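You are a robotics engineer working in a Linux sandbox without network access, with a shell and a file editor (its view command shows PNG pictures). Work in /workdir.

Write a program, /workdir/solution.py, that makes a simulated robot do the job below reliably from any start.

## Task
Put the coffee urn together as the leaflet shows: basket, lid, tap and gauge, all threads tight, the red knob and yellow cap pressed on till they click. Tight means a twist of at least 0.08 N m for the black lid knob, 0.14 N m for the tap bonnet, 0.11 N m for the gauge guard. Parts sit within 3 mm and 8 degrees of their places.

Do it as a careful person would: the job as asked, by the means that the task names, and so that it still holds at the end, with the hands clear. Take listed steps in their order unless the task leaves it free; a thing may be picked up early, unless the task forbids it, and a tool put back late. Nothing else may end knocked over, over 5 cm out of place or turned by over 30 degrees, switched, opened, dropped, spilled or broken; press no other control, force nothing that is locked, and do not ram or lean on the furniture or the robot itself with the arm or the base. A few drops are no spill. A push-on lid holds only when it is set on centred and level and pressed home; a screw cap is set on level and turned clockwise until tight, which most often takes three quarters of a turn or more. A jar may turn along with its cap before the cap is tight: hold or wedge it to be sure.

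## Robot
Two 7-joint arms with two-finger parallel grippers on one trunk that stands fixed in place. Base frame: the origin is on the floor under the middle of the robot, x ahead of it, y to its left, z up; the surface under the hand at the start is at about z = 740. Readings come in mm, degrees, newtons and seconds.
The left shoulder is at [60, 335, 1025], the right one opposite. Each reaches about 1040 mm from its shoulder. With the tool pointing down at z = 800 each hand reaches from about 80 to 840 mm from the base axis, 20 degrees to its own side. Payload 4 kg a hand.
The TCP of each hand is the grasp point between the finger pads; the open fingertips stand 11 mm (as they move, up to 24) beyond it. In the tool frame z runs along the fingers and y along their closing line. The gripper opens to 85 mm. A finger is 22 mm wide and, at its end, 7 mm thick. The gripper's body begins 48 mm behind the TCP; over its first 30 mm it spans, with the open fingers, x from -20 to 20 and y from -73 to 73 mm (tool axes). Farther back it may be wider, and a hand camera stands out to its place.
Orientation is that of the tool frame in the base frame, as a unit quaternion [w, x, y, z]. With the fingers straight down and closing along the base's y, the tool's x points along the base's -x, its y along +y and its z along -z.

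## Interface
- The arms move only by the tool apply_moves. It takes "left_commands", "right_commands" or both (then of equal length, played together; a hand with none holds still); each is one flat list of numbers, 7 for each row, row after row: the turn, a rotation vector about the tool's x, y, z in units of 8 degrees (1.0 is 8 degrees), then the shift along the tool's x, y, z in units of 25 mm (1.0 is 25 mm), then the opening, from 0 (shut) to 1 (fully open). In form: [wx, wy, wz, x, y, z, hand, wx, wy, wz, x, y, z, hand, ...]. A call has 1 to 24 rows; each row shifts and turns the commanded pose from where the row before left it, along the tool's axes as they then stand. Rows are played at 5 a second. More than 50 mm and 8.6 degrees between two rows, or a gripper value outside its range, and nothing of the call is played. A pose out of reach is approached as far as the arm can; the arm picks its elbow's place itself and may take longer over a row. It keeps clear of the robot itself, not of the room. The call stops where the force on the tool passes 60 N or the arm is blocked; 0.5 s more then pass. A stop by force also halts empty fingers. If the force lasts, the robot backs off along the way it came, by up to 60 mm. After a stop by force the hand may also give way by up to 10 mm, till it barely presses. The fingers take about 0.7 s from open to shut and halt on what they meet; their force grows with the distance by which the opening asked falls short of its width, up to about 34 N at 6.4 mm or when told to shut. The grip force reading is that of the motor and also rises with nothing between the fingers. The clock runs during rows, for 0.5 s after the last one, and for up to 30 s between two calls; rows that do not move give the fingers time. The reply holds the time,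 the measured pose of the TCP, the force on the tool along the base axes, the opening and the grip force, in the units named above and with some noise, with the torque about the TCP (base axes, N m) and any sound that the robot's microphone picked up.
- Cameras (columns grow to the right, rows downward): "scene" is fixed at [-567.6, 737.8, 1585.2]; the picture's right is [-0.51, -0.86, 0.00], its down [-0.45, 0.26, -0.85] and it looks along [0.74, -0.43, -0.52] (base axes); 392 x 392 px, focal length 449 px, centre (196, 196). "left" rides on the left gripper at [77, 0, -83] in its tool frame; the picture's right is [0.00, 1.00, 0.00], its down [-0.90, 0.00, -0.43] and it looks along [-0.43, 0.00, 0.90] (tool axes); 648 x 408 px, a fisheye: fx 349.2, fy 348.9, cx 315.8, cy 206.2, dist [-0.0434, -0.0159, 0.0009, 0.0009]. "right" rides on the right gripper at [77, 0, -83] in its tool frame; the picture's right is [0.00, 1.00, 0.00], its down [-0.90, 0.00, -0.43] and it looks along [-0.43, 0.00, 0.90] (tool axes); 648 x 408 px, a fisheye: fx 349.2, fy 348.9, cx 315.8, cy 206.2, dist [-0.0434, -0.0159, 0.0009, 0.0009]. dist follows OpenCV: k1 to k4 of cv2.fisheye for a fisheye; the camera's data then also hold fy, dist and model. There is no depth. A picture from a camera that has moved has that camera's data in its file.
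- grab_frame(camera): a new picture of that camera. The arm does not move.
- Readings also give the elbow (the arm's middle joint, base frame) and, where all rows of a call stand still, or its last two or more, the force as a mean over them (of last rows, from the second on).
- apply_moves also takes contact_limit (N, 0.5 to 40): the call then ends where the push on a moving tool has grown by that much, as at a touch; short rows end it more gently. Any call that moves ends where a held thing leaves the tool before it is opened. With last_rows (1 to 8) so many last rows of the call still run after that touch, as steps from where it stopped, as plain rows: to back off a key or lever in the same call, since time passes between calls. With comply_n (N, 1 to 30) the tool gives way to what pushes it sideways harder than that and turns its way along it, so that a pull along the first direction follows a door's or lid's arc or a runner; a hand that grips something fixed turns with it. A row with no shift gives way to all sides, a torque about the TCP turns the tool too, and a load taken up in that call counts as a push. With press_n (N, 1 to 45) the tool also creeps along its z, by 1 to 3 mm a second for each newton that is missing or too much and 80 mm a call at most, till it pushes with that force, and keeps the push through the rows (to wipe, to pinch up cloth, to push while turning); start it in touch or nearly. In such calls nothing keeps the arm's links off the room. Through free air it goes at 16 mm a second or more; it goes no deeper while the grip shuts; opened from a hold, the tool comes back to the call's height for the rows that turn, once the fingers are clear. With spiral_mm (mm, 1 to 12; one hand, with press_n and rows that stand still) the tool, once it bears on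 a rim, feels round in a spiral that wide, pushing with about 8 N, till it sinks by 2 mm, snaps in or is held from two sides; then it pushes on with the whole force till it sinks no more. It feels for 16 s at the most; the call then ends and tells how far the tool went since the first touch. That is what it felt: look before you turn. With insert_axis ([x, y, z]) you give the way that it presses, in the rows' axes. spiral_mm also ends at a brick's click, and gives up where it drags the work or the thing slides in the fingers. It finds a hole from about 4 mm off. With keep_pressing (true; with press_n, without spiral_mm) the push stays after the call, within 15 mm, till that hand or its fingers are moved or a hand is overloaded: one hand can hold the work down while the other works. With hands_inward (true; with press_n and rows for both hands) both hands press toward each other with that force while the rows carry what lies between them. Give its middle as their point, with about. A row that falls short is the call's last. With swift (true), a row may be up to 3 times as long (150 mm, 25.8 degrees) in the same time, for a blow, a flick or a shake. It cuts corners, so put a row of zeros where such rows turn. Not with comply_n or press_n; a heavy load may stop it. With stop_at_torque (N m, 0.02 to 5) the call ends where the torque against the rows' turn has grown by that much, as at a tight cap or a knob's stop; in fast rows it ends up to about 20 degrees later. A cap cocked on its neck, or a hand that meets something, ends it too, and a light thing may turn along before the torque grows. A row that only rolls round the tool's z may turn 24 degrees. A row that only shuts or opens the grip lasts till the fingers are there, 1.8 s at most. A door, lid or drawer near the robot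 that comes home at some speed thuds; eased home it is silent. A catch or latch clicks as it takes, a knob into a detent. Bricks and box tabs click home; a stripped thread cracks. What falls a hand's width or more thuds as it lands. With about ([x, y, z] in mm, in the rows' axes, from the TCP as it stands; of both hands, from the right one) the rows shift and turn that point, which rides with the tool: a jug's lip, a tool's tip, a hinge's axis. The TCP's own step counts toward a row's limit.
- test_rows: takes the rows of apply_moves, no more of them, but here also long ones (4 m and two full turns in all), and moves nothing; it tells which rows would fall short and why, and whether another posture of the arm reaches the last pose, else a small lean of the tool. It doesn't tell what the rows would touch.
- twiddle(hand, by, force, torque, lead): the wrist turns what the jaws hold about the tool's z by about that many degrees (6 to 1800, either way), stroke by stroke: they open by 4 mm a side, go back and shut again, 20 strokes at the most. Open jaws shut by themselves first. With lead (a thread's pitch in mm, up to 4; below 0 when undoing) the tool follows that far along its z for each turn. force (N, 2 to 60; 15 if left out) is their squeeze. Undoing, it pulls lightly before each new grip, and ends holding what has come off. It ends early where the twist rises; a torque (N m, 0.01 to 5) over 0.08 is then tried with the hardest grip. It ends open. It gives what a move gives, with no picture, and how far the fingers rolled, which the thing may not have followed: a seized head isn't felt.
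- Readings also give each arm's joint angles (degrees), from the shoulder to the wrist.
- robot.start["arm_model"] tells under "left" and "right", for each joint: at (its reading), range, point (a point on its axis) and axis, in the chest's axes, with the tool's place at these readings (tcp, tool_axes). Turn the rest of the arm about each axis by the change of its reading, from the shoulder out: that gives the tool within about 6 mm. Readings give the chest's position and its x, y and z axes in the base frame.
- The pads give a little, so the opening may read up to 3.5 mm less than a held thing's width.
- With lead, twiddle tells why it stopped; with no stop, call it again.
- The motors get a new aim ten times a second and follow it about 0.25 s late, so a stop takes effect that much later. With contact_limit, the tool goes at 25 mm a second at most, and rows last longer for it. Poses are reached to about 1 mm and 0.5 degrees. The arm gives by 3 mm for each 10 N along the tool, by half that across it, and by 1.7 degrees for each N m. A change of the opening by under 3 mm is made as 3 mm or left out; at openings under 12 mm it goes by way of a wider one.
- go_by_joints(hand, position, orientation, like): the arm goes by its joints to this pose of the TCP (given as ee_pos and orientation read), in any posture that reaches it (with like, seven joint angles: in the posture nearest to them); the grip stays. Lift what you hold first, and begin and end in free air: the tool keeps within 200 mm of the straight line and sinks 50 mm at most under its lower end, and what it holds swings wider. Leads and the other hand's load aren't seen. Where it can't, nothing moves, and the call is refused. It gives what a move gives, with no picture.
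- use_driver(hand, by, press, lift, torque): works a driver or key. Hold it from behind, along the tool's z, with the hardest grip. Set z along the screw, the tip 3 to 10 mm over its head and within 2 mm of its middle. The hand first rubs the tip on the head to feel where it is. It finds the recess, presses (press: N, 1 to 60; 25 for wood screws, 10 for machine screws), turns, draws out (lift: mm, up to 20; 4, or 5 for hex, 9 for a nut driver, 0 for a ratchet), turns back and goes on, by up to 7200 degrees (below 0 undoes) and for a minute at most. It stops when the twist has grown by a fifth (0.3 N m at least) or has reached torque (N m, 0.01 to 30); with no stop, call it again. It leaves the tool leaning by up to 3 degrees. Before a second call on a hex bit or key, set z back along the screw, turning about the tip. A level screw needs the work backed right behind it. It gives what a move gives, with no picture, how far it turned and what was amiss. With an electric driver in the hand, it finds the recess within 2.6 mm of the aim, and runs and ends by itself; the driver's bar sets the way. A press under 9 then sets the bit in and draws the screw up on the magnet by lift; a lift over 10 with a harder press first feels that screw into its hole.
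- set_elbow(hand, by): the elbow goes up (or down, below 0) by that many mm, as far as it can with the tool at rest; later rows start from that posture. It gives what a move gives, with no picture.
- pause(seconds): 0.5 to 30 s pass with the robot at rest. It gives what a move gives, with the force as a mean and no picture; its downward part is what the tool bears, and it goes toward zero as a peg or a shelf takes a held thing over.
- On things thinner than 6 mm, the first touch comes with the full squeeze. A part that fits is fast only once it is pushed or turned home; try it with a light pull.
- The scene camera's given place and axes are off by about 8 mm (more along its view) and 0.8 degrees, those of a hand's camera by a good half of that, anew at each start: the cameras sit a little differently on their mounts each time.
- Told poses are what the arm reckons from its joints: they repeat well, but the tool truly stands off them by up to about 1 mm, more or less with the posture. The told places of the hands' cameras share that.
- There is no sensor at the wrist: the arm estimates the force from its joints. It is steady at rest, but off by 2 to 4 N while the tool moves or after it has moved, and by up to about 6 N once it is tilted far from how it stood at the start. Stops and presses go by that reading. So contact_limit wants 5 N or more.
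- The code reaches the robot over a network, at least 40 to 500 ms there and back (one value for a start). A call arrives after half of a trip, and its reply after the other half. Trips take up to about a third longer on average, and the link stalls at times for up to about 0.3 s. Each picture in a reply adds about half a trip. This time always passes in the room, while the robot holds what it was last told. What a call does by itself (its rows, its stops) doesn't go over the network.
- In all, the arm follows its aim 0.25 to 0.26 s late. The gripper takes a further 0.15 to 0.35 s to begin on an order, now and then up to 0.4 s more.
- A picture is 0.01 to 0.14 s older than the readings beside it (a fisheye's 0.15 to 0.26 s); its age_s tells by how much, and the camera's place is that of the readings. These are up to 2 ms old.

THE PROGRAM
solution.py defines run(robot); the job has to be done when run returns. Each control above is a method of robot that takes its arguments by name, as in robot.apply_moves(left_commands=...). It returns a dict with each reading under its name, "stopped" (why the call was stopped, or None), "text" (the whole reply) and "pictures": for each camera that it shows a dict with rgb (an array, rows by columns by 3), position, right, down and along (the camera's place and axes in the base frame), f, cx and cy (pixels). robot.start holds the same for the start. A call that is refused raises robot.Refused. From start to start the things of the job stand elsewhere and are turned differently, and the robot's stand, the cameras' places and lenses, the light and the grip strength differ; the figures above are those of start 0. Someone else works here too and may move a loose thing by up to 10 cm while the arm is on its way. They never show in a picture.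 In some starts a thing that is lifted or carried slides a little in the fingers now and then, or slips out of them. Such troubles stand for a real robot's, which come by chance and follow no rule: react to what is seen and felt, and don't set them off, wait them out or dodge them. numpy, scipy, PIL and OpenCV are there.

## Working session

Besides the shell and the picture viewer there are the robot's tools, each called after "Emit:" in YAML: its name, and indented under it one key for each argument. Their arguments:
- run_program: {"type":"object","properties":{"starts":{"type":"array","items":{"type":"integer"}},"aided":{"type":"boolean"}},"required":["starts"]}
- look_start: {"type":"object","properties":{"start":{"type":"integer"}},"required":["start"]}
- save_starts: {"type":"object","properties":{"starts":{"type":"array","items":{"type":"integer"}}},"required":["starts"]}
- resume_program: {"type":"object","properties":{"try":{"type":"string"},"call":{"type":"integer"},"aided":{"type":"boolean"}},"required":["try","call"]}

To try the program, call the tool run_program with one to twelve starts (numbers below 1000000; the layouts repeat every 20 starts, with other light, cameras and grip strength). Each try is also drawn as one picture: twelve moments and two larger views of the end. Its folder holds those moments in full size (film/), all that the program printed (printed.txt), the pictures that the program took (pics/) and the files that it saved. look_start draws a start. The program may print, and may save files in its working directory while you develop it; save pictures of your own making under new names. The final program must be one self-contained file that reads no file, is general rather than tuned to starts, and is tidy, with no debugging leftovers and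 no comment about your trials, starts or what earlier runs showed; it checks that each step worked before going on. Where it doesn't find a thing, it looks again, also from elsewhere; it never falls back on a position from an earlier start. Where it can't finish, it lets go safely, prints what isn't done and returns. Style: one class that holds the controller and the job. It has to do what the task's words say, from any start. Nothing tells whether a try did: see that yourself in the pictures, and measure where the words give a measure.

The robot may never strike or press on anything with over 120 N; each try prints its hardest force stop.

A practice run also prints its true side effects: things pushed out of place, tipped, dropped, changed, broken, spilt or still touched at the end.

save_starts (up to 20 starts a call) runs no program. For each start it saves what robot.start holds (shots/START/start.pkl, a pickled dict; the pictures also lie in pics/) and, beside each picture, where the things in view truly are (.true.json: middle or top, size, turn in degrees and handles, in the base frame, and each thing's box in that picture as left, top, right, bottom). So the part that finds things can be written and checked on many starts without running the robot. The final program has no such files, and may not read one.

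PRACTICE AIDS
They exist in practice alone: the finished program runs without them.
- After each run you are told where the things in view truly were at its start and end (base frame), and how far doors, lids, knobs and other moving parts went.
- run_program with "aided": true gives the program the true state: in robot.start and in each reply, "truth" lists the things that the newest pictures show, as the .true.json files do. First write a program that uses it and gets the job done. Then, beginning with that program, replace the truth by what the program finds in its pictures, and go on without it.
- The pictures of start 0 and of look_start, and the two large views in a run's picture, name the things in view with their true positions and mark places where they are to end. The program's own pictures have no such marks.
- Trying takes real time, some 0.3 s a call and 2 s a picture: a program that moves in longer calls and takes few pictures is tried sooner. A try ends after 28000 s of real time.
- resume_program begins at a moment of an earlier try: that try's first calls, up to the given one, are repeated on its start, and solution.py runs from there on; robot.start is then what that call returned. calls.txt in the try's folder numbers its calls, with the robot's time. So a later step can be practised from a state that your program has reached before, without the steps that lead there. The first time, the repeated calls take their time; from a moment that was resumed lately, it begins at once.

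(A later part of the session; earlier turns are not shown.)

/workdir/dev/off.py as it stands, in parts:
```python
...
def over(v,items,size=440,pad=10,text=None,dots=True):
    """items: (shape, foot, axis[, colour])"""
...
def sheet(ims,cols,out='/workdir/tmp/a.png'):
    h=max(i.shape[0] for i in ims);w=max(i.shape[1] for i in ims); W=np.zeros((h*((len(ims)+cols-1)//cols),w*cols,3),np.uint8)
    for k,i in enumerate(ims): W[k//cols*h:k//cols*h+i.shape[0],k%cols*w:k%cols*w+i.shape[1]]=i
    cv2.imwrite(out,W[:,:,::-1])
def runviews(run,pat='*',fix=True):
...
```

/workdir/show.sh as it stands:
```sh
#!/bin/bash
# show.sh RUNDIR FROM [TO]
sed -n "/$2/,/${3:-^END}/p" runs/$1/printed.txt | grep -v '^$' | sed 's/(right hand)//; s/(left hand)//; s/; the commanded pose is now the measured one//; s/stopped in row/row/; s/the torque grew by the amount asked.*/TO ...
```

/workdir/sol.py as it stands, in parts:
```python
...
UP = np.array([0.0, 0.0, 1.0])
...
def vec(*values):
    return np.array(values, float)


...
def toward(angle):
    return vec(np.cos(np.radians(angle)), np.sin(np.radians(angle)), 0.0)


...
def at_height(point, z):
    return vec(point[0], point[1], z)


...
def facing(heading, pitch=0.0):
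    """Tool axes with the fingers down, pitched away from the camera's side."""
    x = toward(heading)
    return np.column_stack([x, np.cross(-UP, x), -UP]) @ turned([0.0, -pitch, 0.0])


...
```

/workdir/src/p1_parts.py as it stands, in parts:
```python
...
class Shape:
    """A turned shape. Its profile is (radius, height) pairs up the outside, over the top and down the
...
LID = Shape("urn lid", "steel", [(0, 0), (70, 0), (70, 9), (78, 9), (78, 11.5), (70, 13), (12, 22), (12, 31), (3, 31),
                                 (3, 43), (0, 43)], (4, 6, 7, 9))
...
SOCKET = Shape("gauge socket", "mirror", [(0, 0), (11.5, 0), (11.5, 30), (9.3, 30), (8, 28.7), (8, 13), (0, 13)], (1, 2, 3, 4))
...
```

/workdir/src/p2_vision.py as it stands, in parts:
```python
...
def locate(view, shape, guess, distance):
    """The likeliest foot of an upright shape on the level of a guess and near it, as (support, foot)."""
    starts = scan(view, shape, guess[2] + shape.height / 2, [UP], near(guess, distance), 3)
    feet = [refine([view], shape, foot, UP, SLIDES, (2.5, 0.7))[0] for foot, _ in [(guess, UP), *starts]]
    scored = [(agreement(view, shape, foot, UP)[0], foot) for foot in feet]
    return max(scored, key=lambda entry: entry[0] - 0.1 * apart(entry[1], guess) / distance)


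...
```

```bash
cd /workdir && cat > dev/t24.py <<'E'
from off import *
BOSS=Shape("boss","steel",[(0,22),(12,22),(12,31),(3,31),(3,43),(0,43)],(1,2,4))
ims=[]
for run in sorted(os.listdir('runs')):
    if not run[:3] in('030','032'): continue
    for v in runviews(run,'*seat_urn_lid*')+runviews(run,'*_rim')+runviews(run,'*seat_water*'):
        T={t['name']:t for t in v.meta['truth']}
        u=T['coffee urn body']; a=at_height(vec(*u['centre'])-35*toward(u['yaw']-90),946)
        lid=T.get('urn lid'); there=bool(lid and lid['centre'][2]>900)
        s,f=locate(v,LID,a,9); s2,f2=locate(v,BOSS,a,9)
        print(run,os.path.basename(v.path),there,'lid %.2f boss %.2f'%(s,s2),(f-a)[:2],(f2-a)[:2])
        if 'seat_urn' in v.path and len(ims)<12 and run[:3]=='032': ims.append(over(v,[(BOSS,f2,UP)],size=300,pad=60,text='%s %.2f %.2f'%(there,s,s2)))
sheet(ims,4)
E
PYTHONPATH=dev:$PYTHONPATH timeout 560 python3 dev/t24.py | sort -k3,3 -k2.5,2 | awk '{print $3,substr($2,5),$5,$7,$8,$9,$10,$11,$12,$13}' | column -c 200
```

```text
bash: column: command not found
```

View /workdir/tmp/a.png

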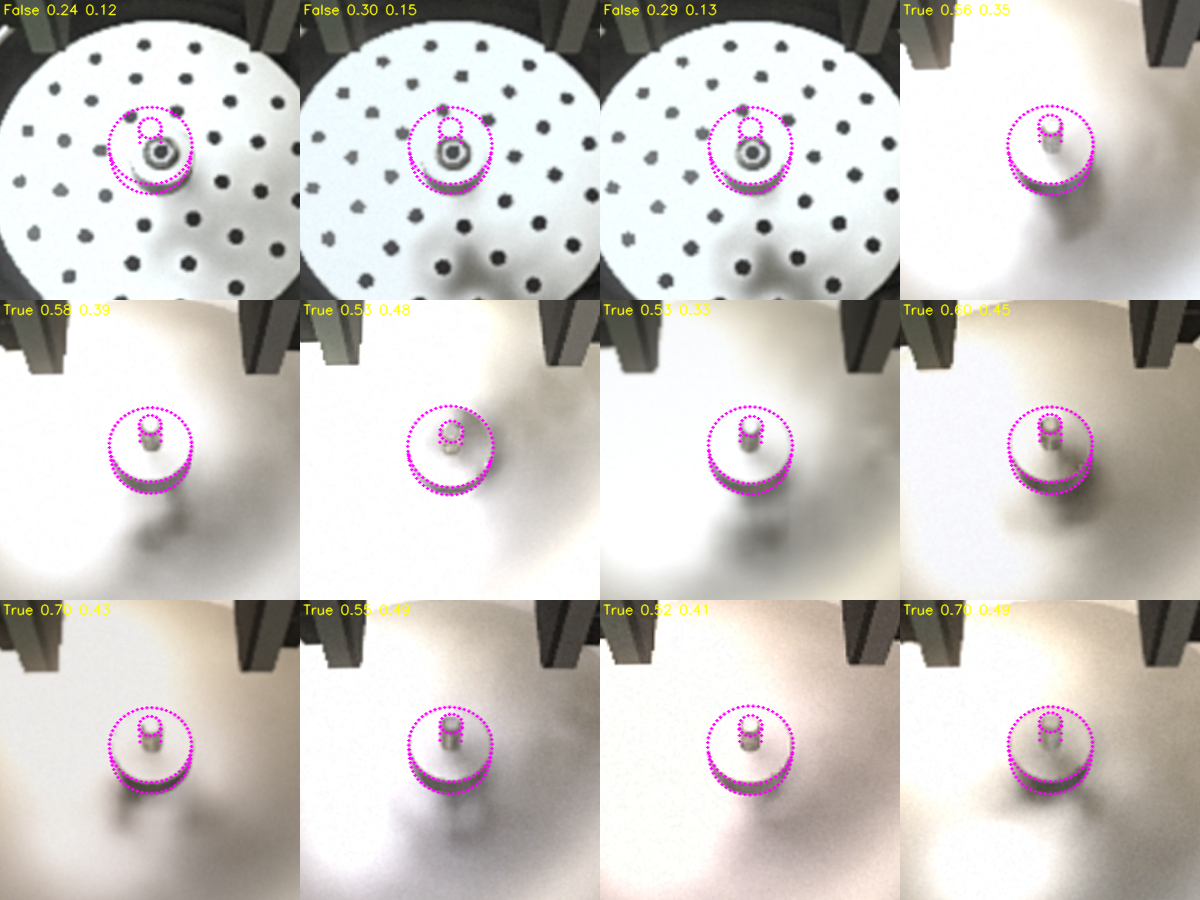

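```bash
cd /workdir && W=190 ./show.sh 032_start98 '^== gauge seal' '^== gauge guard' | grep -v -E 'confirm|grips|hover|down \[|shut t|lifted' | head -70; for d in runs/032*; do grep -h -E 'lower gauge (seal|tube)|SEATED gauge (seal|tube)' $d/printed.txt | sed 's/  */ /g; s/lean.*F/F/; s/Tz.*w//; s/row.*//' | cut -c1-110 | head -5; echo; done | head -70
```

```text
== gauge seal t=958 call 552
 found 0.86 [ 507.76 -488.8 744.5 ] [0. 0. 1.] true [509.0, -490.0, 744.0] z[740.0, 749.0]
 held [-0.63 -0. 29.22] 12.9
 grip gauge seal 0.23 0.23 [0.17 0. 0.99] 0.0
 aim gauge seal gauge socket 0.51 [ 516.91 -119.61 799. ] [1.41 0.64 0. ]
 true guide - inhand [516.0, -119.0, 888.0] z[884.0, 893.0]
 lower gauge seal [0.42 0.64 1.78] t=983.5 r [ 518.2 -124.3 857. ] hd -79.7 F [-1.1 1.6 0.9] Tz 0.02 w 12.9 9.7 row 4 : TOUCH
 seat gauge seal 0.86 0.15 [-1.55 -1.12 13. ] True
 SEATED gauge seal [518.0, -119.0, 833.0] tilt 6 z[827.0, 838.0] want 812
== gauge tube t=992 call 574
 found 0.61 [ 652.66 -324.24 807. ] [0. 0. 1.] true [654.0, -326.0, 807.0] z[745.0, 869.0]
 held [ 0.77 -0. 119.8 ] 13.7
 grip gauge tube 0.31 0.33 [7.17 0. 1.7 ] 3.9999999999426583
 aim gauge tube gauge socket 0.71 [ 516.11 -120.18 799. ] [-0.8 -0.57 0. ]
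 true guide - inhand [516.0, -119.0, 947.0] z[885.0, 1009.0]
 lower gauge tube [-0.74 -0.56 16.4 ] t=1013.2 r [ 515.4 -119.8 957.2] hd -80.1 F [ 0.1 0.5 -0.3] Tz 0.11 w 13.7 18.1 row 3 : TOUCH
 lower gauge tube [ 1.68 1.47 15.6 ] t=1015.8 r [ 517.2 -118.5 956.4] hd -79.6 F [-1. -1.2 -0.9] Tz 0.09 w 13.7 17.6 row 4 : TOUCH
 lower gauge tube [ 1.96 0.24 13.8 ] t=1018.4 r [ 518.1 -119. 954.6] hd -80.0 F [-1. 0.3 0.7] Tz 0.03 w 13.7 18.2 row 5 : TOUCH
 lower gauge tube [ 1.35 2.19 13.2 ] t=1020.9 r [ 517.6 -118.4 954. ] hd -80.0 F [-3.5 -1.1 0.7] Tz -0.05 w 13.7 17.6 row 4 : TOUCH
 lower gauge tube [-0.69 0.15 12.5 ] t=1023.3 r [ 515.6 -118.9 953.3] hd -80.0 F [ 0.3 -2. 1.8] Tz 0.1 w 13.7 17.8 row 4 : TOUCH
 lower gauge tube [ 1.02 0.09 12.4 ] t=1025.7 r [ 516.7 -119.7 953.2] hd -80.2 F [-3. -1.5 3. ] Tz 0.26 w 13.7 17.6 row 4 : TOUCH
 TRUE INHAND gauge tube [-0.56 -0.97 -1.29] tilt 0 t 1028.1
 grip gauge tube 0.36 0.36 [ 0. 0. -0.] 0.0
 aim gauge tube gauge socket 0.75 [ 516.16 -120.23 799. ] [ 0.05 -0.05 0. ]
 true guide - inhand [517.0, -120.0, 947.0] z[884.0, 1009.0]
 lower gauge tube [ 0.4 -0.97 12.3 ] t=1032.1 r [ 516.4 -120.1 953.1] hd -80.1 F [-0.9 -0.9 1. ] Tz 0.17 w 13.7 17.8 row 3 : TOUCH
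 lower gauge tube [-0.26 1.78 12.4 ] t=1034.4 r [ 516.5 -118.3 953.2] hd -79.7 F [-0.8 0.9 -1.3] Tz 0.15 w 13.7 18.0 row 4 : TOUCH
 lower gauge tube [ 3.77 1.25 11.8 ] t=1036.8 r [ 519. -118.8 952.6] hd -80.2 F [-0.3 -1.3 -0.3] Tz 0.23 w 13.7 18.1 row 4 : TOUCH
 lower gauge tube [ 0.91 2.19 11.8 ] t=1039.2 r [ 517.1 -117.1 952.6] hd -80.2 F [-2. -0.7 4.3] Tz 0.22 w 13.7 18.0 row 4 : TOUCH
 lower gauge tube [-1.48 2.93 11.6 ] t=1041.6 r [ 515.1 -117. 952.4] hd -79.8 F [-0.5 -0.3 0.6] Tz 0.07 w 13.7 18.0 row 4 : TOUCH
 lower gauge tube [-2.35 1.56 11.5 ] t=1044.1 r [ 513.9 -118.4 952.3] hd -80.2 F [-0.1 -0.5 0.2] Tz 0.02 w 13.7 17.9 row 4 : TOUCH
 lower gauge tube [-0.06 -1.54 11.2 ] t=1046.5 r [ 515.6 -120.7 952. ] hd -79.7 F [-0.1 0.3 0. ] Tz 0.02 w 13.7 18.1 row 4 : TOUCH
 lower gauge tube [ 0.9 -1.02 11.1 ] t=1049.0 r [ 517.3 -120.8 951.9] hd -80.2 F [-0.5 -1.4 1.1] Tz 0.15 w 13.7 18.0 row 4 : TOUCH
 TRUE INHAND gauge tube [ 1.45 -0.23 -1.03] tilt 12 t 1053.6
 grip gauge tube 0.31 0.33 [-16.9 0. 19.93] -7.999999999942517
 set down 0.0 [ 650.13 -197.41 745. ] [-0. 0. 1.] -59.99999999999999 0.11
gauge tube: the gauge tube does not go into its place; trying again
 seat gauge tube 0.02 0.28 [-1.49 -3.39 22. ] False
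 seat gauge tube 0.2 0.28 [ 7.81 -13.23 22. ] False
 NOT SEATED gauge tube [651.0, -197.0, 807.0] z[745.0, 869.0] want 821
 found 0.76 [ 649.72 -196.32 807. ] [0. 0. 1.] true [651.0, -197.0, 807.0] z[745.0, 869.0]
 held [ 0.23 0. 118.8 ] 13.3
 grip gauge tube 0.34 0.34 [-0. 0. 2.] 0.0
 aim gauge tube gauge socket 0.78 [ 516.17 -120.15 799. ] [0.01 0.07 0. ]
 true guide - inhand [517.0, -119.0, 946.0] z[884.0, 1008.0]
 lower gauge tube [ 0.49 -0.01 11.9 ] t=1104.4 r [ 516.6 -119.6 951.7] hd -80.0 F [-2.7 -2.1 0.2] Tz 0.11 w 13.3 16.7 row 4 : TOUCH
 lower gauge tube [-0.81 0.09 12. ] t=1106.8 r [ 515.3 -119.5 951.8] hd -80.0 F [-1.8 0.5 0.6] Tz -0.01 w 13.3 16.1 row 4 : TOUCH
 lower gauge tube [ 0.69 0.09 11.6 ] t=1109.2 r [ 516.8 -119.5 951.4] hd -80.0 F [-0.9 0.4 1.3] Tz 0.05 w 13.3 16.1 row 4 : TOUCH
 lower gauge tube [-0.11 0.79 11.5 ] t=1111.7 r [ 516. -118.8 951.3] hd -80.0 F [-1.8 -0.2 -0.3] Tz 0.07 w 12.9 16.2 row 4 : TOUCH
 lower gauge tube [-1.61 -0.21 11.2 ] t=1114.0 r [ 514.5 -119.8 951. ] hd -80.0 F [-1.3 -2.2 3. ] Tz 0.11 w 12.9 16.1 row 4 : TOUCH
 lower gauge tube [-0.79 -0.78 11.2 ] t=1116.5 r [ 514.7 -121.1 951. ] hd -80.0 F [-2.3 -0.5 0.9] Tz 0.04 w 12.9 18.3 row 4 : TOUCH
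 grip gauge tube 0.36 0.36 [-0. 0. 1.] 0.0
 aim gauge tube gauge socket 0.74 [ 516.02 -120.19 799. ] [-0.16 -0.04 0. ]
 true guide - inhand [518.0, -119.0, 946.0] tilt 1 z[884.0, 1008.0]
 lower gauge tube [ 0.62 0.1 11. ] t=1122.9 r [ 516.9 -119.5 950.8] hd -80.0 F [-2.4 -0.7 0. ] Tz 0.26 w 12.9 18.2 row 4 : TOUCH
 lower gauge tube [-1.18 -0.2 10.8 ] t=1125.3 r [ 515.1 -119.8 950.6] hd -80.0 F [-1.2 -0.8 -0.9] Tz 0.24 w 12.9 18.3 row 4 : TOUCH
 lower gauge tube [ 2.73 0.53 10.6 ] t=1127.9 r [ 518.4 -119.8 950.4] hd -80.0 F [-1.9 0.8 1.3] Tz 0.13 w 12.9 17.8 row 4 : TOUCH
 lower gauge tube [-0.28 2.2 10.5 ] t=1130.3 r [ 516. -117.4 950.3] hd -80.0 F [-0.9 -2.7 1.4] Tz 0.1 w 12.9 18.0 row 4 : TOUCH
 lower gauge tube [-1.88 1.1 10.3 ] t=1132.8 r [ 514.4 -118.5 950.1] hd -80.0 F [-2.9 0.2 -1.1] Tz 0.15 w 12.9 17.8 row 4 : TOUCH
 lower gauge tube [-2.17 0.73 10.3 ] t=1135.3 r [ 513.5 -119.6 950.1] hd -80.0 F [-2. 0.2 1.3] Tz 0.17 w 12.9 18.4 row 4 : TOUCH
 lower gauge tube [-1.52 -2.95 10.31] t=1137.6 r [ 514. -121.6 950.1] hd -80.0 F [-1.1 -0.4 -0.1] Tz 0.28 w 12.9 17.9 row 4 : TOUCH
 lower gauge tube [ 0.77 -1.17 10. ] t=1140.1 r [ 516.8 -121.8 949.8] hd -80.0 F [-1.7 -0.2 0.4] Tz 0.1 w 12.9 18.2 row 4 : TOUCH
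 TRUE INHAND gauge tube [ 1.62 -0.52 0.17] tilt 13 t 1144.8
 grip gauge tube 0.35 0.35 [-3.48 0. -0.05] -1.9999999999426932
 set down 0.0 [ 650.09 -196.59 745. ] [ 0. -0. 1.] -59.99999999999999 -0.11
gauge tube: the gauge tube does not go into its place; trying again
 seat gauge tube 0.03 0.28 [ 4.76 -7.44 22. ] False
 seat gauge tube 0.18 0.28 [ 7.99 -12.74 22. ] False
 NOT SEATED gauge tube [651.0, -197.0, 807.0] z[745.0, 869.0] want 821
 found 0.72 [ 649.5 -196.56 807. ] [0. 0. 1.] true [651.0, -197.0, 807.0] z[745.0, 869.0]

 lower gauge seal [ 0.47 -0.2 0.6 ] t=960.1 r [517. -71.8 855.7] hd -79.5 F [-0.2 0.2 5. ]  12.9 12.1 
 SEATED gauge seal [517.0, -67.0, 816.0] tilt 0 z[812.0, 821.0] want 812
 lower gauge tube [0.58 0.25 0.1 ] t=994.6 r [516.4 -67.5 940.2] hd -79.4 F [0.6 0.4 1.1]  l 
 SEATED gauge tube [517.0, -67.0, 883.0] tilt 0 z[821.0, 945.0] want 821

 lower gauge seal [ 0.89 -0.08 0.98] t=893.9 r [523.8 -97.3 855.1] hd -76.1 F [-3.4 0.8 1.6]  l 
 SEATED gauge seal [522.0, -93.0, 816.0] tilt 0 z[812.0, 821.0] want 812
 lower gauge tube [ 0.68 0.53 -0.1 ] t=921.9 r [522.2 -93. 939.2] hd -76.0 F [-0.4 -0.9 5.6]  13.6 21.9 
 SEATED gauge tube [522.0, -93.0, 883.0] tilt 0 z[821.0, 945.0] want 821

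 lower gauge seal [-0.15 -0.53 1.21] t=909.2 r [ 524.1 -170.4 855.2] hd -76.1 F [ 2. -1.9 0.2]  l 
 SEATED gauge seal [523.0, -168.0, 816.0] tilt 0 z[812.0, 821.0] want 812
 lower gauge tube [ 0.15 1. -0.4 ] t=939.7 r [ 523.5 -165. 939.5] hd -75.8 F [-0.3 -1.3 0.8]  l 
 SEATED gauge tube [523.0, -166.0, 883.0] tilt 0 z[821.0, 945.0] want 821

 lower gauge seal [ 0.76 0.03 -0.8 ] t=906.9 r [517.8 -71. 854.8] hd -79.5 F [-1.4 -0.8 4.8]  12.5 11.5 
 SEATED gauge seal [517.0, -65.0, 816.0] tilt 0 z[812.0, 821.0] want 812
 lower gauge tube [ 0.38 -0.11 -0.3 ] t=938.5 r [516.4 -67.1 939.6] hd -79.1 F [-1.2 -1.2 0.6]  l 
 SEATED gauge tube [516.0, -65.0, 883.0] tilt 0 z[821.0, 945.0] want 821

 lower gauge seal [-0.08 -0.4 1.1 ] t=942.4 r [ 529. -149.5 855.7] hd -76.2 F [-1.1 0.7 -1.5]  l 
 SEATED gauge seal [527.0, -146.0, 816.0] tilt 0 z[812.0, 821.0] want 812
 lower gauge tube [ 0.81 0.23 -0.1 ] t=975.6 r [ 528.4 -145.5 940.3] hd -76.0 F [ 0.4 -0.2 2.6]  l 
 SEATED gauge tube [528.0, -146.0, 883.0] tilt 0 z[821.0, 945.0] want 821

 lower gauge seal [ 0.55 -0.11 2.31] t=1062.5 r [527. -52.8 857. ] hd -77.4 F [0.5 1.9 1.5]  l 
 lower gauge seal [ 0.26 -0.29 2.5 ] t=1065.2 r [526.7 -52.9 857.2] hd -77.5 F [-1.5 2.4 7.9]  12.6 11.4 
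 lower gauge seal [ 0.14 -0.24 2.5 ] t=1068.4 r [526.7 -52.8 857.2] hd -77.6 F [-0.3 2.9 0.3]  l 
 lower gauge seal [ 0.27 -0.36 2.49] t=1071.6 r [526.7 -52.9 857.2] hd -77.4 F [-0.1 2.1 0.4]  l 
 lower gauge seal [-0.22 -0.35 2.5 ] t=1074.9 r [525.9 -53. 857.2] hd -77.5 F [ 1.8 3.6 -0.7]  l 

 lower gauge seal [ 0.92 -0.01 0.4 ] t=935.2 r [ 525.1 -120.7 855.1] hd -76.8 F [-0.9 0.5 2. ]  l 
 SEATED gauge seal [524.0, -116.0, 816.0] tilt 0 z[812.0, 821.0] want 812
 lower gauge tube [ 0.14 0.58 -0.1 ] t=964.3 r [ 523.5 -116.8 940. ] hd -76.5 F [1.1 2.3 1.1]  l 
 SEATED gauge tube [523.0, -115.0, 883.0] tilt 0 z[821.0, 945.0] want 821

 lower gauge seal [ 0.95 -0.18 -0.12] t=1114.1 r [ 528.1 -120. 855. ] hd -75.0 F [ 0.2 -1.8 0.3]  l 
 SEATED gauge seal [526.0, -115.0, 816.0] tilt 0 z[812.0, 821.0] want 812
 lower gauge tube [ 0.82 0.86 -0.2 ] t=1152.4 r [ 527. -114.7 939.4] hd -74.7 F [-1.6 -3. 3.1]  13.7 20.8 
 SEATED gauge tube [526.0, -114.0, 883.0] tilt 0 z[821.0, 945.0] want 821


 lower gauge seal [ 0.04 -0.1 0.37] t=923.3 r [ 525. -147.9 854.9] hd -76.3 F [-3. -1. 1.]  l 
 SEATED gauge seal [524.0, -143.0, 816.0] tilt 0 z[812.0, 821.0] want 812
 lower gauge tube [ 0.56 -0.16 0.1 ] t=952.9 r [ 524.4 -145.2 940.6] hd -76.0 F [-3.3 -0.1 3.6]  13.7 23.0 
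 SEATED gauge tube [524.0, -144.0, 883.0] tilt 0 z[821.0, 945.0] want 821

 lower gauge seal [0.42 0.64 1.78] t=983.5 r [ 518.2 -124.3 857. ] hd -79.7 F [-1.1 1.6 0.9]  l 
 SEATED gauge seal [518.0, -119.0, 833.0] tilt 6 z[827.0, 838.0] want 812
 lower gauge tube [-0.74 -0.56 16.4 ] t=1013.2 r [ 515.4 -119.8 957.2] hd -80.1 F [ 0.1 0.5 -0.3]  l 
 lower gauge tube [ 1.68 1.47 15.6 ] t=1015.8 r [ 517.2 -118.5 956.4] hd -79.6 F [-1. -1.2 -0.9]  l 
 lower gauge tube [ 1.96 0.24 13.8 ] t=1018.4 r [ 518.1 -119. 954.6] hd -80.0 F [-1. 0.3 0.7]  l 
```

```bash
cd /workdir && for s in 89 91; do W=190 ./show.sh 032_start$s '^== gauge seal' '^== gauge tube' | grep -v -E 'confirm|grips' | head -32; done; for d in runs/032* runs/030*; do sed -n '/^== gauge seal/,/^== gauge tube/p' $d/printed.txt | grep -E 'found|down|lower' | head -3| sed 's/  */ /g; s/hd.*//' | cut -c1-90 | tr '\n' ' '; echo; done
```

```text
== gauge seal t=916 call 521
 found 0.77 [ 398.4 -388.23 749.5 ] [0. 0. 1.] true [398.0, -388.0, 749.0] z[745.0, 754.0]
 hover gauge seal [ 399.35 -388.21 745. ] 0.80 [0.95 0.03 0. ] 0.0 10
 down [-0.44 -0.19 -0.11] t=928.6 r [ 402.4 -388.4 773.1] hd -0.5 F [-2.1 0. 0.2] Tz 0.2 w 30.8 0.0 
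 shut t=931.6 r [ 402.5 -388.6 773.3] hd -0.1 F [-1.9 0. 0.3] Tz 0.15 w 12.0 11.9 
 lifted t=932.8 r [ 402.7 -388.9 797.4] hd -0.1 F [-0.8 1.3 0.5] Tz -0.09 w 12.0 12.0 
 held [ 2.04 -0. 28.19] 12.0
 grip gauge seal 0.52 0.52 [0. 0. 0.] 0.0
 aim gauge seal gauge socket 0.54 [ 528.24 -146.16 799. ] [ 1.77 -0.99 0. ]
 true guide - inhand [526.0, -144.0, 888.0] tilt 1 z[884.0, 893.0]
 lower gauge seal [-0.08 -0.4 1.1 ] t=942.4 r [ 529. -149.5 855.7] hd -76.2 F [-1.1 0.7 -1.5] Tz 0.08 w 11.2 15.8 row 4 : TOUCH
 seat gauge seal 0.59 0.15 [ 0.02 -0.23 13. ] True
 SEATED gauge seal [527.0, -146.0, 816.0] z[812.0, 821.0] want 812
== gauge tube t=951 call 544
== gauge seal t=1033 call 501
 found 0.82 [ 437.78 -330. 749.5 ] [0. 0. 1.] true [438.0, -330.0, 749.0] z[745.0, 754.0]
 hover gauge seal [ 437.9 -329.53 745. ] 0.85 [0.12 0.47 0. ] 0.0 10
 down [ 0.11 0.23 -0.01] t=1048.1 r [ 441.5 -329.3 773.2] hd 0.2 F [ 0.6 2.1 -1.2] Tz 0.14 w 30.0 0.0 
 shut t=1051.1 r [ 441.7 -329.3 773.6] hd 0.2 F [ 0.8 1.8 -0.7] Tz 0.12 w 12.9 12.1 
 lifted t=1052.6 r [ 441.5 -328.7 797.6] hd 0.2 F [-1.2 2.2 -0.1] Tz -0.06 w 12.9 11.5 
 held [ 1.4 0. 28.39] 12.9
 grip gauge seal 0.3 0.3 [0. 0. 0.] 0.0
 aim gauge seal gauge socket 0.52 [525.64 -49.09 799. ] [1.11 0.33 0. ]
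 true guide - inhand [525.0, -49.0, 888.0] z[883.0, 892.0]
 lower gauge seal [ 0.55 -0.11 2.31] t=1062.5 r [527. -52.8 857. ] hd -77.4 F [0.5 1.9 1.5] Tz -0.14 w 12.6 11.4 row 4 : TOUCH
 lower gauge seal [ 0.26 -0.29 2.5 ] t=1065.2 r [526.7 -52.9 857.2] hd -77.5 F [-1.5 2.4 7.9] Tz -0.12 w 12.6 11.4 
 lower gauge seal [ 0.14 -0.24 2.5 ] t=1068.4 r [526.7 -52.8 857.2] hd -77.6 F [-0.3 2.9 0.3] Tz -0.13 w 12.6 11.1 row 3 : TOUCH
 lower gauge seal [ 0.27 -0.36 2.49] t=1071.6 r [526.7 -52.9 857.2] hd -77.4 F [-0.1 2.1 0.4] Tz -0.12 w 12.6 11.9 row 3 : TOUCH
 lower gauge seal [-0.22 -0.35 2.5 ] t=1074.9 r [525.9 -53. 857.2] hd -77.5 F [ 1.8 3.6 -0.7] Tz -0.11 w 12.6 11.1 row 3 : TOUCH
 lower gauge seal [-1.92 -1.5 0.7 ] t=1077.7 r [524.6 -54.1 855.4] hd -77.6 F [-2.2 1. 4.9] Tz -0.04 w 12.6 11.4 
 seat gauge seal 0.6 0.15 [-2.46 -0.04 13. ] True
 SEATED gauge seal [523.0, -50.0, 816.0] z[812.0, 821.0] want 812
== gauge tube t=1088 call 533

 found 0.65 [ 391.84 -356.17 749.5 ] [0. 0. 1.] true [393.0, -357.0, 749.0] tilt 0 z[745.0  down [-0.04 -1.01 0.39] t=947.3 r [ 394.7 -359.9 773.6]   lower gauge seal [ 0.47 -0.2 0.6 ] t=960.1 r [517. -71.8 855.7]  
 found 0.84 [ 398.7 -435.48 744.5 ] [0. 0. 1.] true [399.0, -435.0, 744.0] tilt 0 z[740.0,  down [ 0.78 0.16 -0.61] t=881.0 r [ 403.1 -435.6 767.6]   lower gauge seal [ 0.89 -0.08 0.98] t=893.9 r [523.8 -97.3 855.1]  
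 found 0.74 [ 435.2 -466.5 749.5] [0. 0. 1.] true [434.0, -467.0, 749.0] tilt 0 z[745.0, 7  down [-0.07 -0.28 -0.71] t=896.4 r [ 438.3 -466.8 772.5]   lower gauge seal [-0.15 -0.53 1.21] t=909.2 r [ 524.1 -170.4 855.2]  
 found 0.86 [ 343.9 -427.04 744.5 ] [0. 0. 1.] true [344.0, -427.0, 744.0] tilt 0 z[740.0,  down [ 0.85 -0.01 0.89] t=895.0 r [ 348.7 -426.8 769.1]   lower gauge seal [ 0.76 0.03 -0.8 ] t=906.9 r [517.8 -71. 854.8]  
 found 0.77 [ 398.4 -388.23 749.5 ] [0. 0. 1.] true [398.0, -388.0, 749.0] tilt 0 z[745.0,  down [-0.44 -0.19 -0.11] t=928.6 r [ 402.4 -388.4 773.1]   lower gauge seal [-0.08 -0.4 1.1 ] t=942.4 r [ 529. -149.5 855.7]  
 found 0.82 [ 437.78 -330. 749.5 ] [0. 0. 1.] true [438.0, -330.0, 749.0] tilt 0 z[745.0,   down [ 0.11 0.23 -0.01] t=1048.1 r [ 441.5 -329.3 773.2]   lower gauge seal [ 0.55 -0.11 2.31] t=1062.5 r [527. -52.8 857. ]  
 found 0.82 [ 449.84 -472.65 744.5 ] [0. 0. 1.] true [450.0, -472.0, 744.0] tilt 0 z[740.0  down [-0.67 0.4 -0.01] t=920.3 r [ 451.8 -469.4 768.2]   lower gauge seal [ 0.92 -0.01 0.4 ] t=935.2 r [ 525.1 -120.7 855.1]  
 found 0.85 [ 348.06 -527.43 744.5 ] [0. 0. 1.] true [348.0, -527.0, 744.0] tilt 0 z[740.0  down [0.76 0.63 0.39] t=1097.5 r [ 353. -526.6 768.6]   lower gauge seal [ 0.95 -0.18 -0.12] t=1114.1 r [ 528.1 -120. 855. ]  

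 found 0.87 [ 370.31 -517.39 744.5 ] [0. 0. 1.] true [370.0, -517.0, 744.0] tilt 0 z[740.0  down [ 0.44 0.51 -0.21] t=909.0 r [ 373.6 -513.4 768. ]   lower gauge seal [ 0.04 -0.1 0.37] t=923.3 r [ 525. -147.9 854.9]  
 found 0.86 [ 507.76 -488.8 744.5 ] [0. 0. 1.] true [509.0, -490.0, 744.0] tilt 0 z[740.0,  down [ 2.03 -0.1 0.49] t=970.8 r [ 513.1 -488.5 768.7]   lower gauge seal [0.42 0.64 1.78] t=983.5 r [ 518.2 -124.3 857. ]  
 found 0.81 [ 374.83 -260.39 749.5 ] [0. 0. 1.] true [374.0, -261.0, 749.0] tilt 0 z[745.0  down [-1.15 -0.22 0.19] t=987.9 r [ 377.3 -260.7 773.4]   lower gauge seal [-0.19 -0.16 0.7 ] t=1000.9 r [522.1 -4.1 855.6]  
 found 0.82 [ 440.02 -397.36 749.5 ] [0. 0. 1.] true [439.0, -398.0, 749.0] tilt 0 z[745.0  down [0.09 0.4 0.39] t=932.5 r [ 443.6 -396.9 773.6]   lower gauge seal [ 0.1 -0.72 0.5 ] t=946.0 r [ 519.4 -167. 855.6]  


 found 0.81 [ 398.49 -388.44 749.5 ] [0. 0. 1.] true [398.0, -388.0, 749.0] tilt 0 z[745.0  down [-0.21 1.09 0.59] t=991.2 r [ 402.1 -387.5 773.8]   lower gauge seal [ 0.15 -0.54 -0.69] t=1004.8 r [ 523.7 -150.9 854.6]  
 found 0.79 [ 526.16 -403. 749.5 ] [0. 0. 1.] true [526.0, -403.0, 749.0] tilt 0 z[745.0,   down [ 0.61 0.56 -0.71] t=1044.4 r [ 530.3 -402.5 772.5]   lower gauge seal [-0.15 0.45 1.21] t=1057.2 r [ 527.8 -155.3 855.2]  

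 found 0.66 [ 521.2 -421.48 749.5 ] [0. 0. 1.] true [521.0, -421.0, 749.0] tilt 0 z[745.0,  down [0.27 0.29 0.79] t=924.4 r [ 522.4 -416.5 774. ]   lower gauge seal [ 0.16 0.12 -1.1 ] t=938.8 r [ 523.1 -119.7 855.4]  
```

```bash
cd /workdir && cat > dev/t25.py <<'E'
from off import *
ims=[]
for run in sorted(os.listdir('runs')):
    if not run[:3] in('030','032'): continue
    a=runviews(run,'*aim_gauge_seal*'); b=runviews(run,'*seat_gauge_seal*'); c=runviews(run,'*aim_gauge_tube*')
    if not(a and b and c): continue
    line=[l for l in open('runs/%s/printed.txt'%run) if 'aim gauge tube' in l][0]
    g=vec(*map(float,line.split('[')[1].split(']')[0].split()))
    R=[locate(v[0],SOCKET,g,9) for v in (a,b,c)]
    T={t['name']:t for v in runviews(run,'*seat_gauge_tube*') for t in v.meta['truth']}
    tr=vec(*T['gauge tube']['centre'])
    ax=facing(-77)
    print(run,*['%.2f %s'%(s,((f-R[1][1])@ax)[:2]) for s,f in R],'true',((tr-R[1][1])@ax)[:2])
    if run[-2:] in('89','91','98','82'): ims+=[over(v[0],[(SOCKET,r[1],UP)],size=300,pad=25,text='%s %.2f'%(run[-2:],r[0])) for v,r in zip((a,b,c),R)]
sheet([ims[3*i+k] for k in range(3) for i in range(4)],4)
E
PYTHONPATH=dev:$PYTHONPATH timeout 560 python3 dev/t25.py
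```

```text
030_start60 0.62 [0.3  0.46] 0.60 [0. 0.] 0.73 [0.75 0.39] true [1.39 1.37]
030_start61 0.59 [ 0.04 -0.3 ] 0.60 [0. 0.] 0.76 [ 0.51 -0.22] true [1.08 0.65]
030_start69 0.46 [ 0.13 -0.29] 0.62 [0. 0.] 0.75 [ 0.39 -0.04] true [-0.86 -0.73]
030_start70 0.58 [ 0.28 -0.18] 0.60 [0. 0.] 0.69 [ 0.84 -0.02] true [0.32 0.9 ]
030_start76 0.62 [-0.06 -0.09] 0.63 [0. 0.] 0.70 [0.28 0.59] true [-0.45  0.83]
032_start82 0.46 [-1.52  0.3 ] 0.58 [0. 0.] 0.65 [-1.02  0.4 ] true [-1.78 -1.01]
032_start84 0.56 [-1.01 -1.23] 0.48 [0. 0.] 0.72 [-0.69 -0.96] true [-1.18 -1.31]
032_start85 0.55 [-0.8   0.13] 0.66 [0. 0.] 0.75 [-0.35 -0.08] true [-1.38  0.39]
032_start87 0.50 [-0.08  0.24] 0.59 [0. 0.] 0.71 [0.03 0.27] true [-1.87  0.13]
032_start89 0.54 [-0.73 -0.02] 0.56 [0. 0.] 0.72 [-0.73  0.34] true [-0.94  0.18]
032_start91 0.52 [-0.82 -2.03] 0.51 [0. 0.] 0.71 [-0.21 -0.71] true [-0.3  -0.23]
032_start92 0.48 [-0.08 -0.56] 0.64 [0. 0.] 0.67 [ 0.08 -0.41] true [-2.63 -0.73]
032_start93 0.58 [0.02 0.8 ] 0.57 [0. 0.] 0.75 [0.1  0.81] true [-1.83  0.49]
032_start97 0.52 [-0.12 -0.07] 0.60 [0. 0.] 0.71 [0.31 0.31] true [-0.08 -0.01]
032_start98 0.50 [-2.07 -1.7 ] 0.68 [0. 0.] 0.68 [-1.47 -0.82] true [-2.94 -5.12]
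```

View /workdir/tmp/a.png

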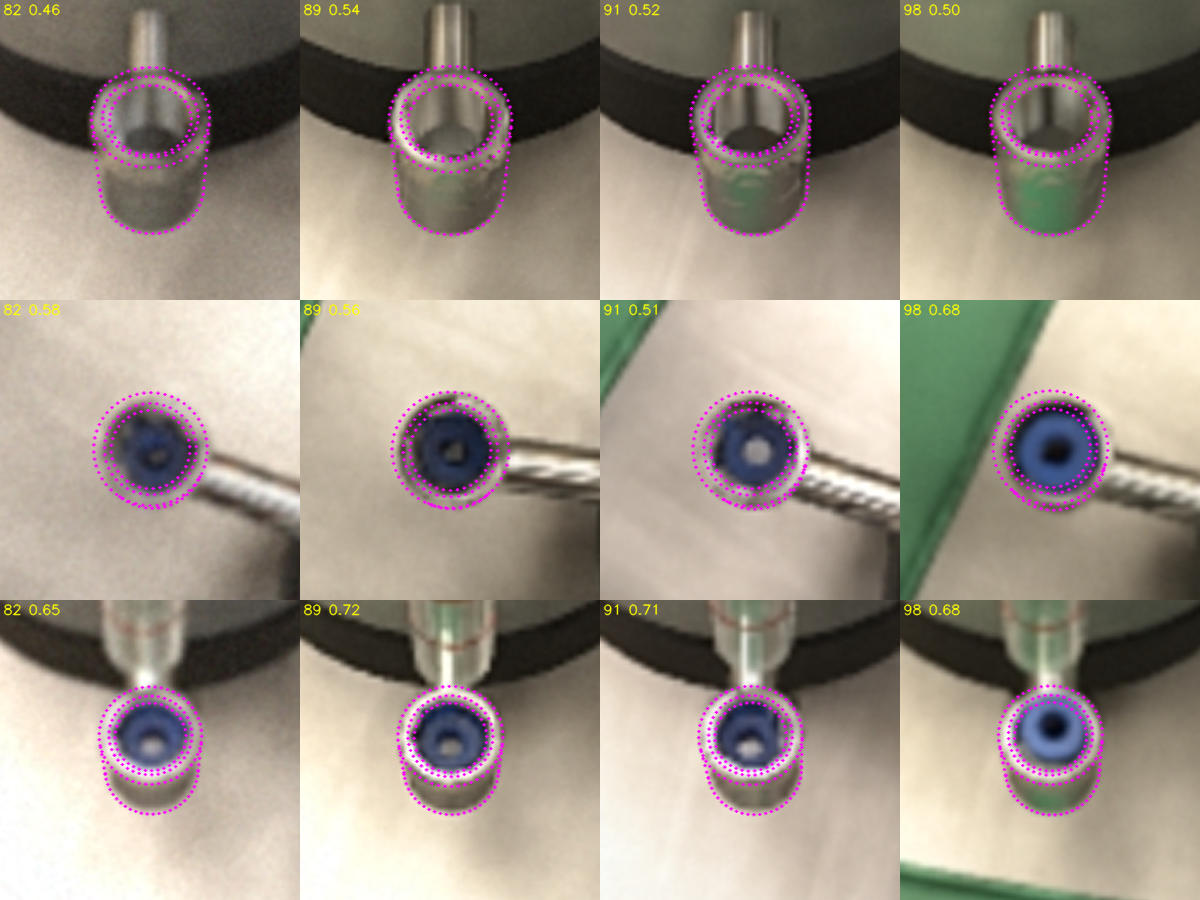

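```bash
cd /workdir && W=190 ./show.sh 032_start97 '^== urn lid' '^== seat cup' | grep -v -E 'confirm|grips' | head -50; for d in runs/032*; do grep -h -E 'lower urn lid|SEATED urn lid' $d/printed.txt | sed 's/  */ /g; s/lean.*F/F/; s/Tz.*w//; s/row.*//' | cut -c1-110 | head -4; done
```

```text
== urn lid t=417 call 255
 aim urn lid urn's rim 0.78 [496.33 -30.16 952. ] [ 0.88 -0.24 212. ]
 found 0.78 [583.95 327.55 766.5 ] [0. 0. 1.] true [584.0, 329.0, 766.0] z[745.0, 788.0]
 hover urn lid [584. 328.36 745. ] 0.77 [0.05 0.81 0. ] 0.0 0.0
 down [-0.4 0.74 0.85] t=429.9 l [583.6 329.1 793.6] hd 0.0 F [-0.4 -0.8 1.2] Tz 0.11 w 40.3 0.0 
 shut t=432.2 l [583.9 329.2 793.7] hd 0.0 F [ 0.7 -0.8 0.9] Tz 0.15 w 24.0 39.4 
 lifted t=433.5 l [583.3 329. 818. ] hd 0.0 F [-1.9 -0.3 -2.3] Tz 0.13 w 24.0 39.5 
 held [ 0.5 0. 48.59] 24.0
 grip urn lid 0.59 0.59 [0. 0. 0.] 0.0
 aim urn lid urn's rim 0.37 [499.29 -32.4 952. ] [ 2.96 -2.25 212. ]
 true guide - inhand [427.0, 28.0, 1031.0] tilt 1 z[1009.0, 1054.0]
 lower urn lid [-0.78 0.66 5.2 ] t=442.2 l [498.3 -31.8 999.8] hd -40.0 F [-1.6 -0.2 -1.7] Tz 0.06 w 24.0 39.5 row 6 : TOUCH
 lower urn lid [ 0.69 -0.82 4.91] t=444.5 l [499.6 -32.6 999.5] hd -40.0 F [-0.8 1.7 0.2] Tz 0.12 w 24.0 39.8 row 3 : TOUCH
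 lower urn lid [ 1.32 -1.04 5. ] t=446.8 l [500.4 -33.5 999.6] hd -40.0 F [-0.8 0.2 0.5] Tz 0.1 w 24.0 39.4 row 3 : TOUCH
 lower urn lid [ 1.02 -0.63 4.91] t=449.0 l [499.9 -32.5 999.5] hd -39.5 F [-0.7 0. -0.3] Tz -0.02 w 24.0 39.8 row 3 : TOUCH
 lower urn lid [ 0.54 -0.1 5.01] t=451.4 l [499.2 -32.3 999.6] hd -39.9 F [ 2.8 0.1 -0.1] Tz -0.01 w 24.0 39.8 row 3 : TOUCH
 lower urn lid [-0.35 -2.2 4.81] t=453.6 l [498.9 -34.2 999.4] hd -39.9 F [0.3 2.8 0.4] Tz 0.07 w 24.0 40.0 row 3 : TOUCH
 TRUE INHAND urn lid [ 0.41 -0.16 -1.14] tilt 6 t 457.5
 grip urn lid 0.23 0.4 [ 2.08 0. -0.11] 3.9999999999426574
 aim urn lid urn's rim 0.3 [497.5 -30.98 952. ] [ -1.79 1.42 212. ]
 true guide - inhand [430.0, 25.0, 1032.0] tilt 6 z[999.0, 1064.0]
 lower urn lid [-0.22 -1.34 4.61] t=462.1 l [498.9 -33.4 999.2] hd -39.9 F [-0.5 1.1 0.4] Tz 0.14 w 24.0 39.7 row 6 : TOUCH
 lower urn lid [-0.1 -0.08 4.61] t=464.4 l [498.9 -32.2 999.2] hd -40.0 F [-2.5 -0.6 0.9] Tz 0.12 w 24.0 39.4 row 3 : TOUCH
 lower urn lid [4.42 0.74 4.31] t=466.8 l [503.2 -31.4 998.9] hd -40.1 F [-1.2 0.3 -1.2] Tz 0.23 w 24.0 39.7 row 3 : TOUCH
 lower urn lid [3.65 1.13 3.41] t=469.1 l [502.4 -31.1 998. ] hd -40.2 F [ 1.3 -0.3 -1.7] Tz 0.16 w 24.0 39.2 row 3 : TOUCH
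 lower urn lid [1.54 0.11 4.02] t=471.4 l [500. -31.5 998.6] hd -40.2 F [ 0.3 1. -2.1] Tz 0.23 w 24.0 39.7 row 3 : TOUCH
 lower urn lid [-2.24 1.72 2.61] t=473.5 l [496.8 -30. 997.2] hd -39.5 F [0.5 2.1 5.9] Tz 0.27 w 24.0 40.0 
 seat urn lid 0.44 0.26 [ -1.93 1.2 206. ] True
 SEATED urn lid [498.0, -30.0, 972.0] tilt 3 z[945.0, 998.0] want 946
== black lid knob t=483 call 306
 found 0.80 [ 578.4 -525.34 754. ] [0. 0. 1.] true [578.0, -525.0, 754.0] z[740.0, 768.0]
 hover black lid knob [ 578.22 -525.13 740. ] 0.53 [-0.19 0.21 0. ] 0.0 0.0
 down [-0.42 0.93 0.12] t=493.5 r [ 577.8 -524.2 775.1] hd 0.2 F [-1.8 -1.6 -0.1] Tz 0.09 w 49.9 0.0 
 shut t=495.8 r [ 577.9 -524.2 775.5] hd 0.3 F [-1.7 -1.7 0.4] Tz 0.09 w 33.6 39.6 
 lifted t=497.1 r [ 578. -524.4 800. ] hd 0.3 F [-1.3 -0.5 -0.5] Tz -0.09 w 33.6 39.9 
 held [ 0.62 0. 35.1 ] 33.6
 grip black lid knob 0.45 0.45 [0. 0. 0.] 0.0
 aim black lid knob urn lid 0.25 [497.34 -30.76 946. ] [ -1.95 1.64 206. ]
 true guide [498.0, -30.0, 972.0] tilt 3 z[945.0, 998.0] inhand [498.0, -34.0, 1058.0] tilt 1 z[1044.0, 1072.0]
 lower black lid knob [0.18 1.32 0.3 ] t=507.1 r [ 497.3 -30. 1015.4] hd 34.7 F [-3.4 0.8 5.2] Tz 0.08 w 33.6 39.8 
 turn 220 t=519.9 r [ 497. -30.3 1013.5] hd -75.4 F [-2. -0.5 5.9] Tz 0.05 w 33.1 40.0 
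 turn 440 t=535.4 r [ 497.3 -30.7 1012.9] hd -75.3 F [-4.8 -0.4 4.8] Tz -0.06 w 33.6 39.4 
 turn 660 t=549.2 r [ 497.3 -30.3 1013.7] hd -75.5 F [-5. -1.7 7. ] Tz 0.01 w 33.6 39.0 
 turn 880 t=563.8 r [ 497.3 -30. 1013.2] hd -75.3 F [-4.4 1.1 6.3] Tz -0.06 w 34.1 39.8 
 turn 1040 t=577.0 r [ 497. -30.1 1012.4] hd -14.6 F [-4.3 1.6 7.3] Tz 0.03 w 33.6 39.6 
 turn 1078 t=587.6 r [ 497.2 -30.4 1011.9] hd 106.3 F [-0.4 -0.3 -0.7] Tz -0.04 w 33.6 39.1 row 11 : TORQUE
 turn 1081 t=592.8 r [ 497.5 -30.1 1012.3] hd 141.8 F [-2.1 -1. -0.3] Tz -0.07 w 33.1 39.9 row 3 : TORQUE
 turn 1085 t=597.5 r [ 497.3 -30.6 1011.3] hd 140.8 F [-2.4 1.5 -0.8] Tz -0.11 w 33.1 39.6 row 3 : TORQUE
 turn 1090 t=603.0 r [ 498.1 -30.7 1012.4] hd 140.4 F [-2.8 -2.1 0.9] Tz 0.01 w 33.6 39.7 row 3 : TORQUE
 TRUE MOVED urn lid [498. -30. 972.] -> [498.0, -30.0, 967.0] z[946.0, 989.0] t 606.4
 SEATED urn lid [650.0, 321.0, 766.0] tilt 0 z[745.0, 788.0] want 946
 SEATED urn lid [650.0, 321.0, 766.0] tilt 0 z[745.0, 788.0] want 946
 lower urn lid [-0.04 -0.09 2.7 ] t=466.7 l [495.6 46.7 995.8] hd -33.5 F [-0.7 2.2 1. ]  li 
 lower urn lid [ 0.05 -0.02 2.5 ] t=469.4 l [495.6 46.8 995.6] hd -33.5 F [2.3 0.6 0.3]  li 
 SEATED urn lid [495.0, 47.0, 967.0] tilt 0 z[946.0, 989.0] want 946
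 lower urn lid [-0.59 -0.57 -0.3 ] t=424.8 l [492. 20.2 993.9] hd -35.7 F [-1.4 -1.2 1.3]  23.6 38.0 
 SEATED urn lid [492.0, 20.0, 967.0] tilt 0 z[946.0, 989.0] want 946
 lower urn lid [0.39 0.22 6.4 ] t=408.4 l [491.1 -49.8 999.7] hd -41.6 F [-0.2 0. -0.6]  li 
 lower urn lid [ 1.16 -0.63 5.01] t=411.2 l [491.5 -50.3 998.3] hd -42.2 F [ 0.2 -0.3 0.5]  li 
 lower urn lid [-0.16 -0.13 5.4 ] t=413.4 l [490.7 -50.3 998.7] hd -41.9 F [-1.5 -1.2 1.4]  li 
 lower urn lid [-0.23 2.43 5.4 ] t=415.7 l [490.5 -47.8 998.7] hd -41.6 F [-2.3 -1.4 4. ]  li 
 lower urn lid [ 1.02 -0.43 0.2 ] t=414.9 l [495.8 48.8 993.4] hd -33.1 F [0.7 0.3 2.2]  li 
 SEATED urn lid [495.0, 49.0, 967.0] tilt 0 z[946.0, 989.0] want 946
 lower urn lid [-0.25 1.36 2.6 ] t=456.2 l [497.9 -31.1 996.9] hd -39.9 F [-3. 0.8 0.8]  li 
 lower urn lid [ 0.37 0.44 -0.2 ] t=458.5 l [498.5 -31.8 994.1] hd -39.8 F [-2.3 3.3 1.3]  23.9 37.6 
 SEATED urn lid [499.0, -33.0, 967.0] tilt 0 z[946.0, 989.0] want 946
 lower urn lid [0.45 0.13 0.1 ] t=528.8 l [498.2 64. 993.5] hd -31.6 F [-1.5 0.7 0.6]  li 
 SEATED urn lid [499.0, 64.0, 967.0] tilt 0 z[946.0, 989.0] want 946
 lower urn lid [0.11 0.29 0.2 ] t=439.4 l [495.3 -1.5 994. ] hd -38.0 F [-0.4 0.2 4.3]  24.0 35.5 
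 SEATED urn lid [496.0, -3.0, 967.0] tilt 0 z[946.0, 989.0] want 946
 lower urn lid [ 0.8 -0.34 0.4 ] t=533.8 l [495.9 -3. 994.8] hd -37.6 F [ 1.5 -0.2 0.2]  li 
 SEATED urn lid [496.0, -3.0, 967.0] tilt 0 z[946.0, 989.0] want 946
 lower urn lid [-0.13 0.37 0.1 ] t=427.6 l [496.6 -28.2 993.6] hd -40.0 F [-1.7 -1.3 2.4]  23.5 33.6 
 SEATED urn lid [496.0, -28.0, 967.0] tilt 0 z[946.0, 989.0] want 946
 lower urn lid [-0.78 0.66 5.2 ] t=442.2 l [498.3 -31.8 999.8] hd -40.0 F [-1.6 -0.2 -1.7]  li 
 lower urn lid [ 0.69 -0.82 4.91] t=444.5 l [499.6 -32.6 999.5] hd -40.0 F [-0.8 1.7 0.2]  li 
 lower urn lid [ 1.32 -1.04 5. ] t=446.8 l [500.4 -33.5 999.6] hd -40.0 F [-0.8 0.2 0.5]  li 
 lower urn lid [ 1.02 -0.63 4.91] t=449.0 l [499.9 -32.5 999.5] hd -39.5 F [-0.7 0. -0.3]  li 
 lower urn lid [-0.42 0.56 1.12] t=431.9 l [497. -4.6 995.3] hd -37.7 F [-0.9 -1. 2.9]  li 
 SEATED urn lid [497.0, -4.0, 967.0] tilt 0 z[946.0, 989.0] want 946
```

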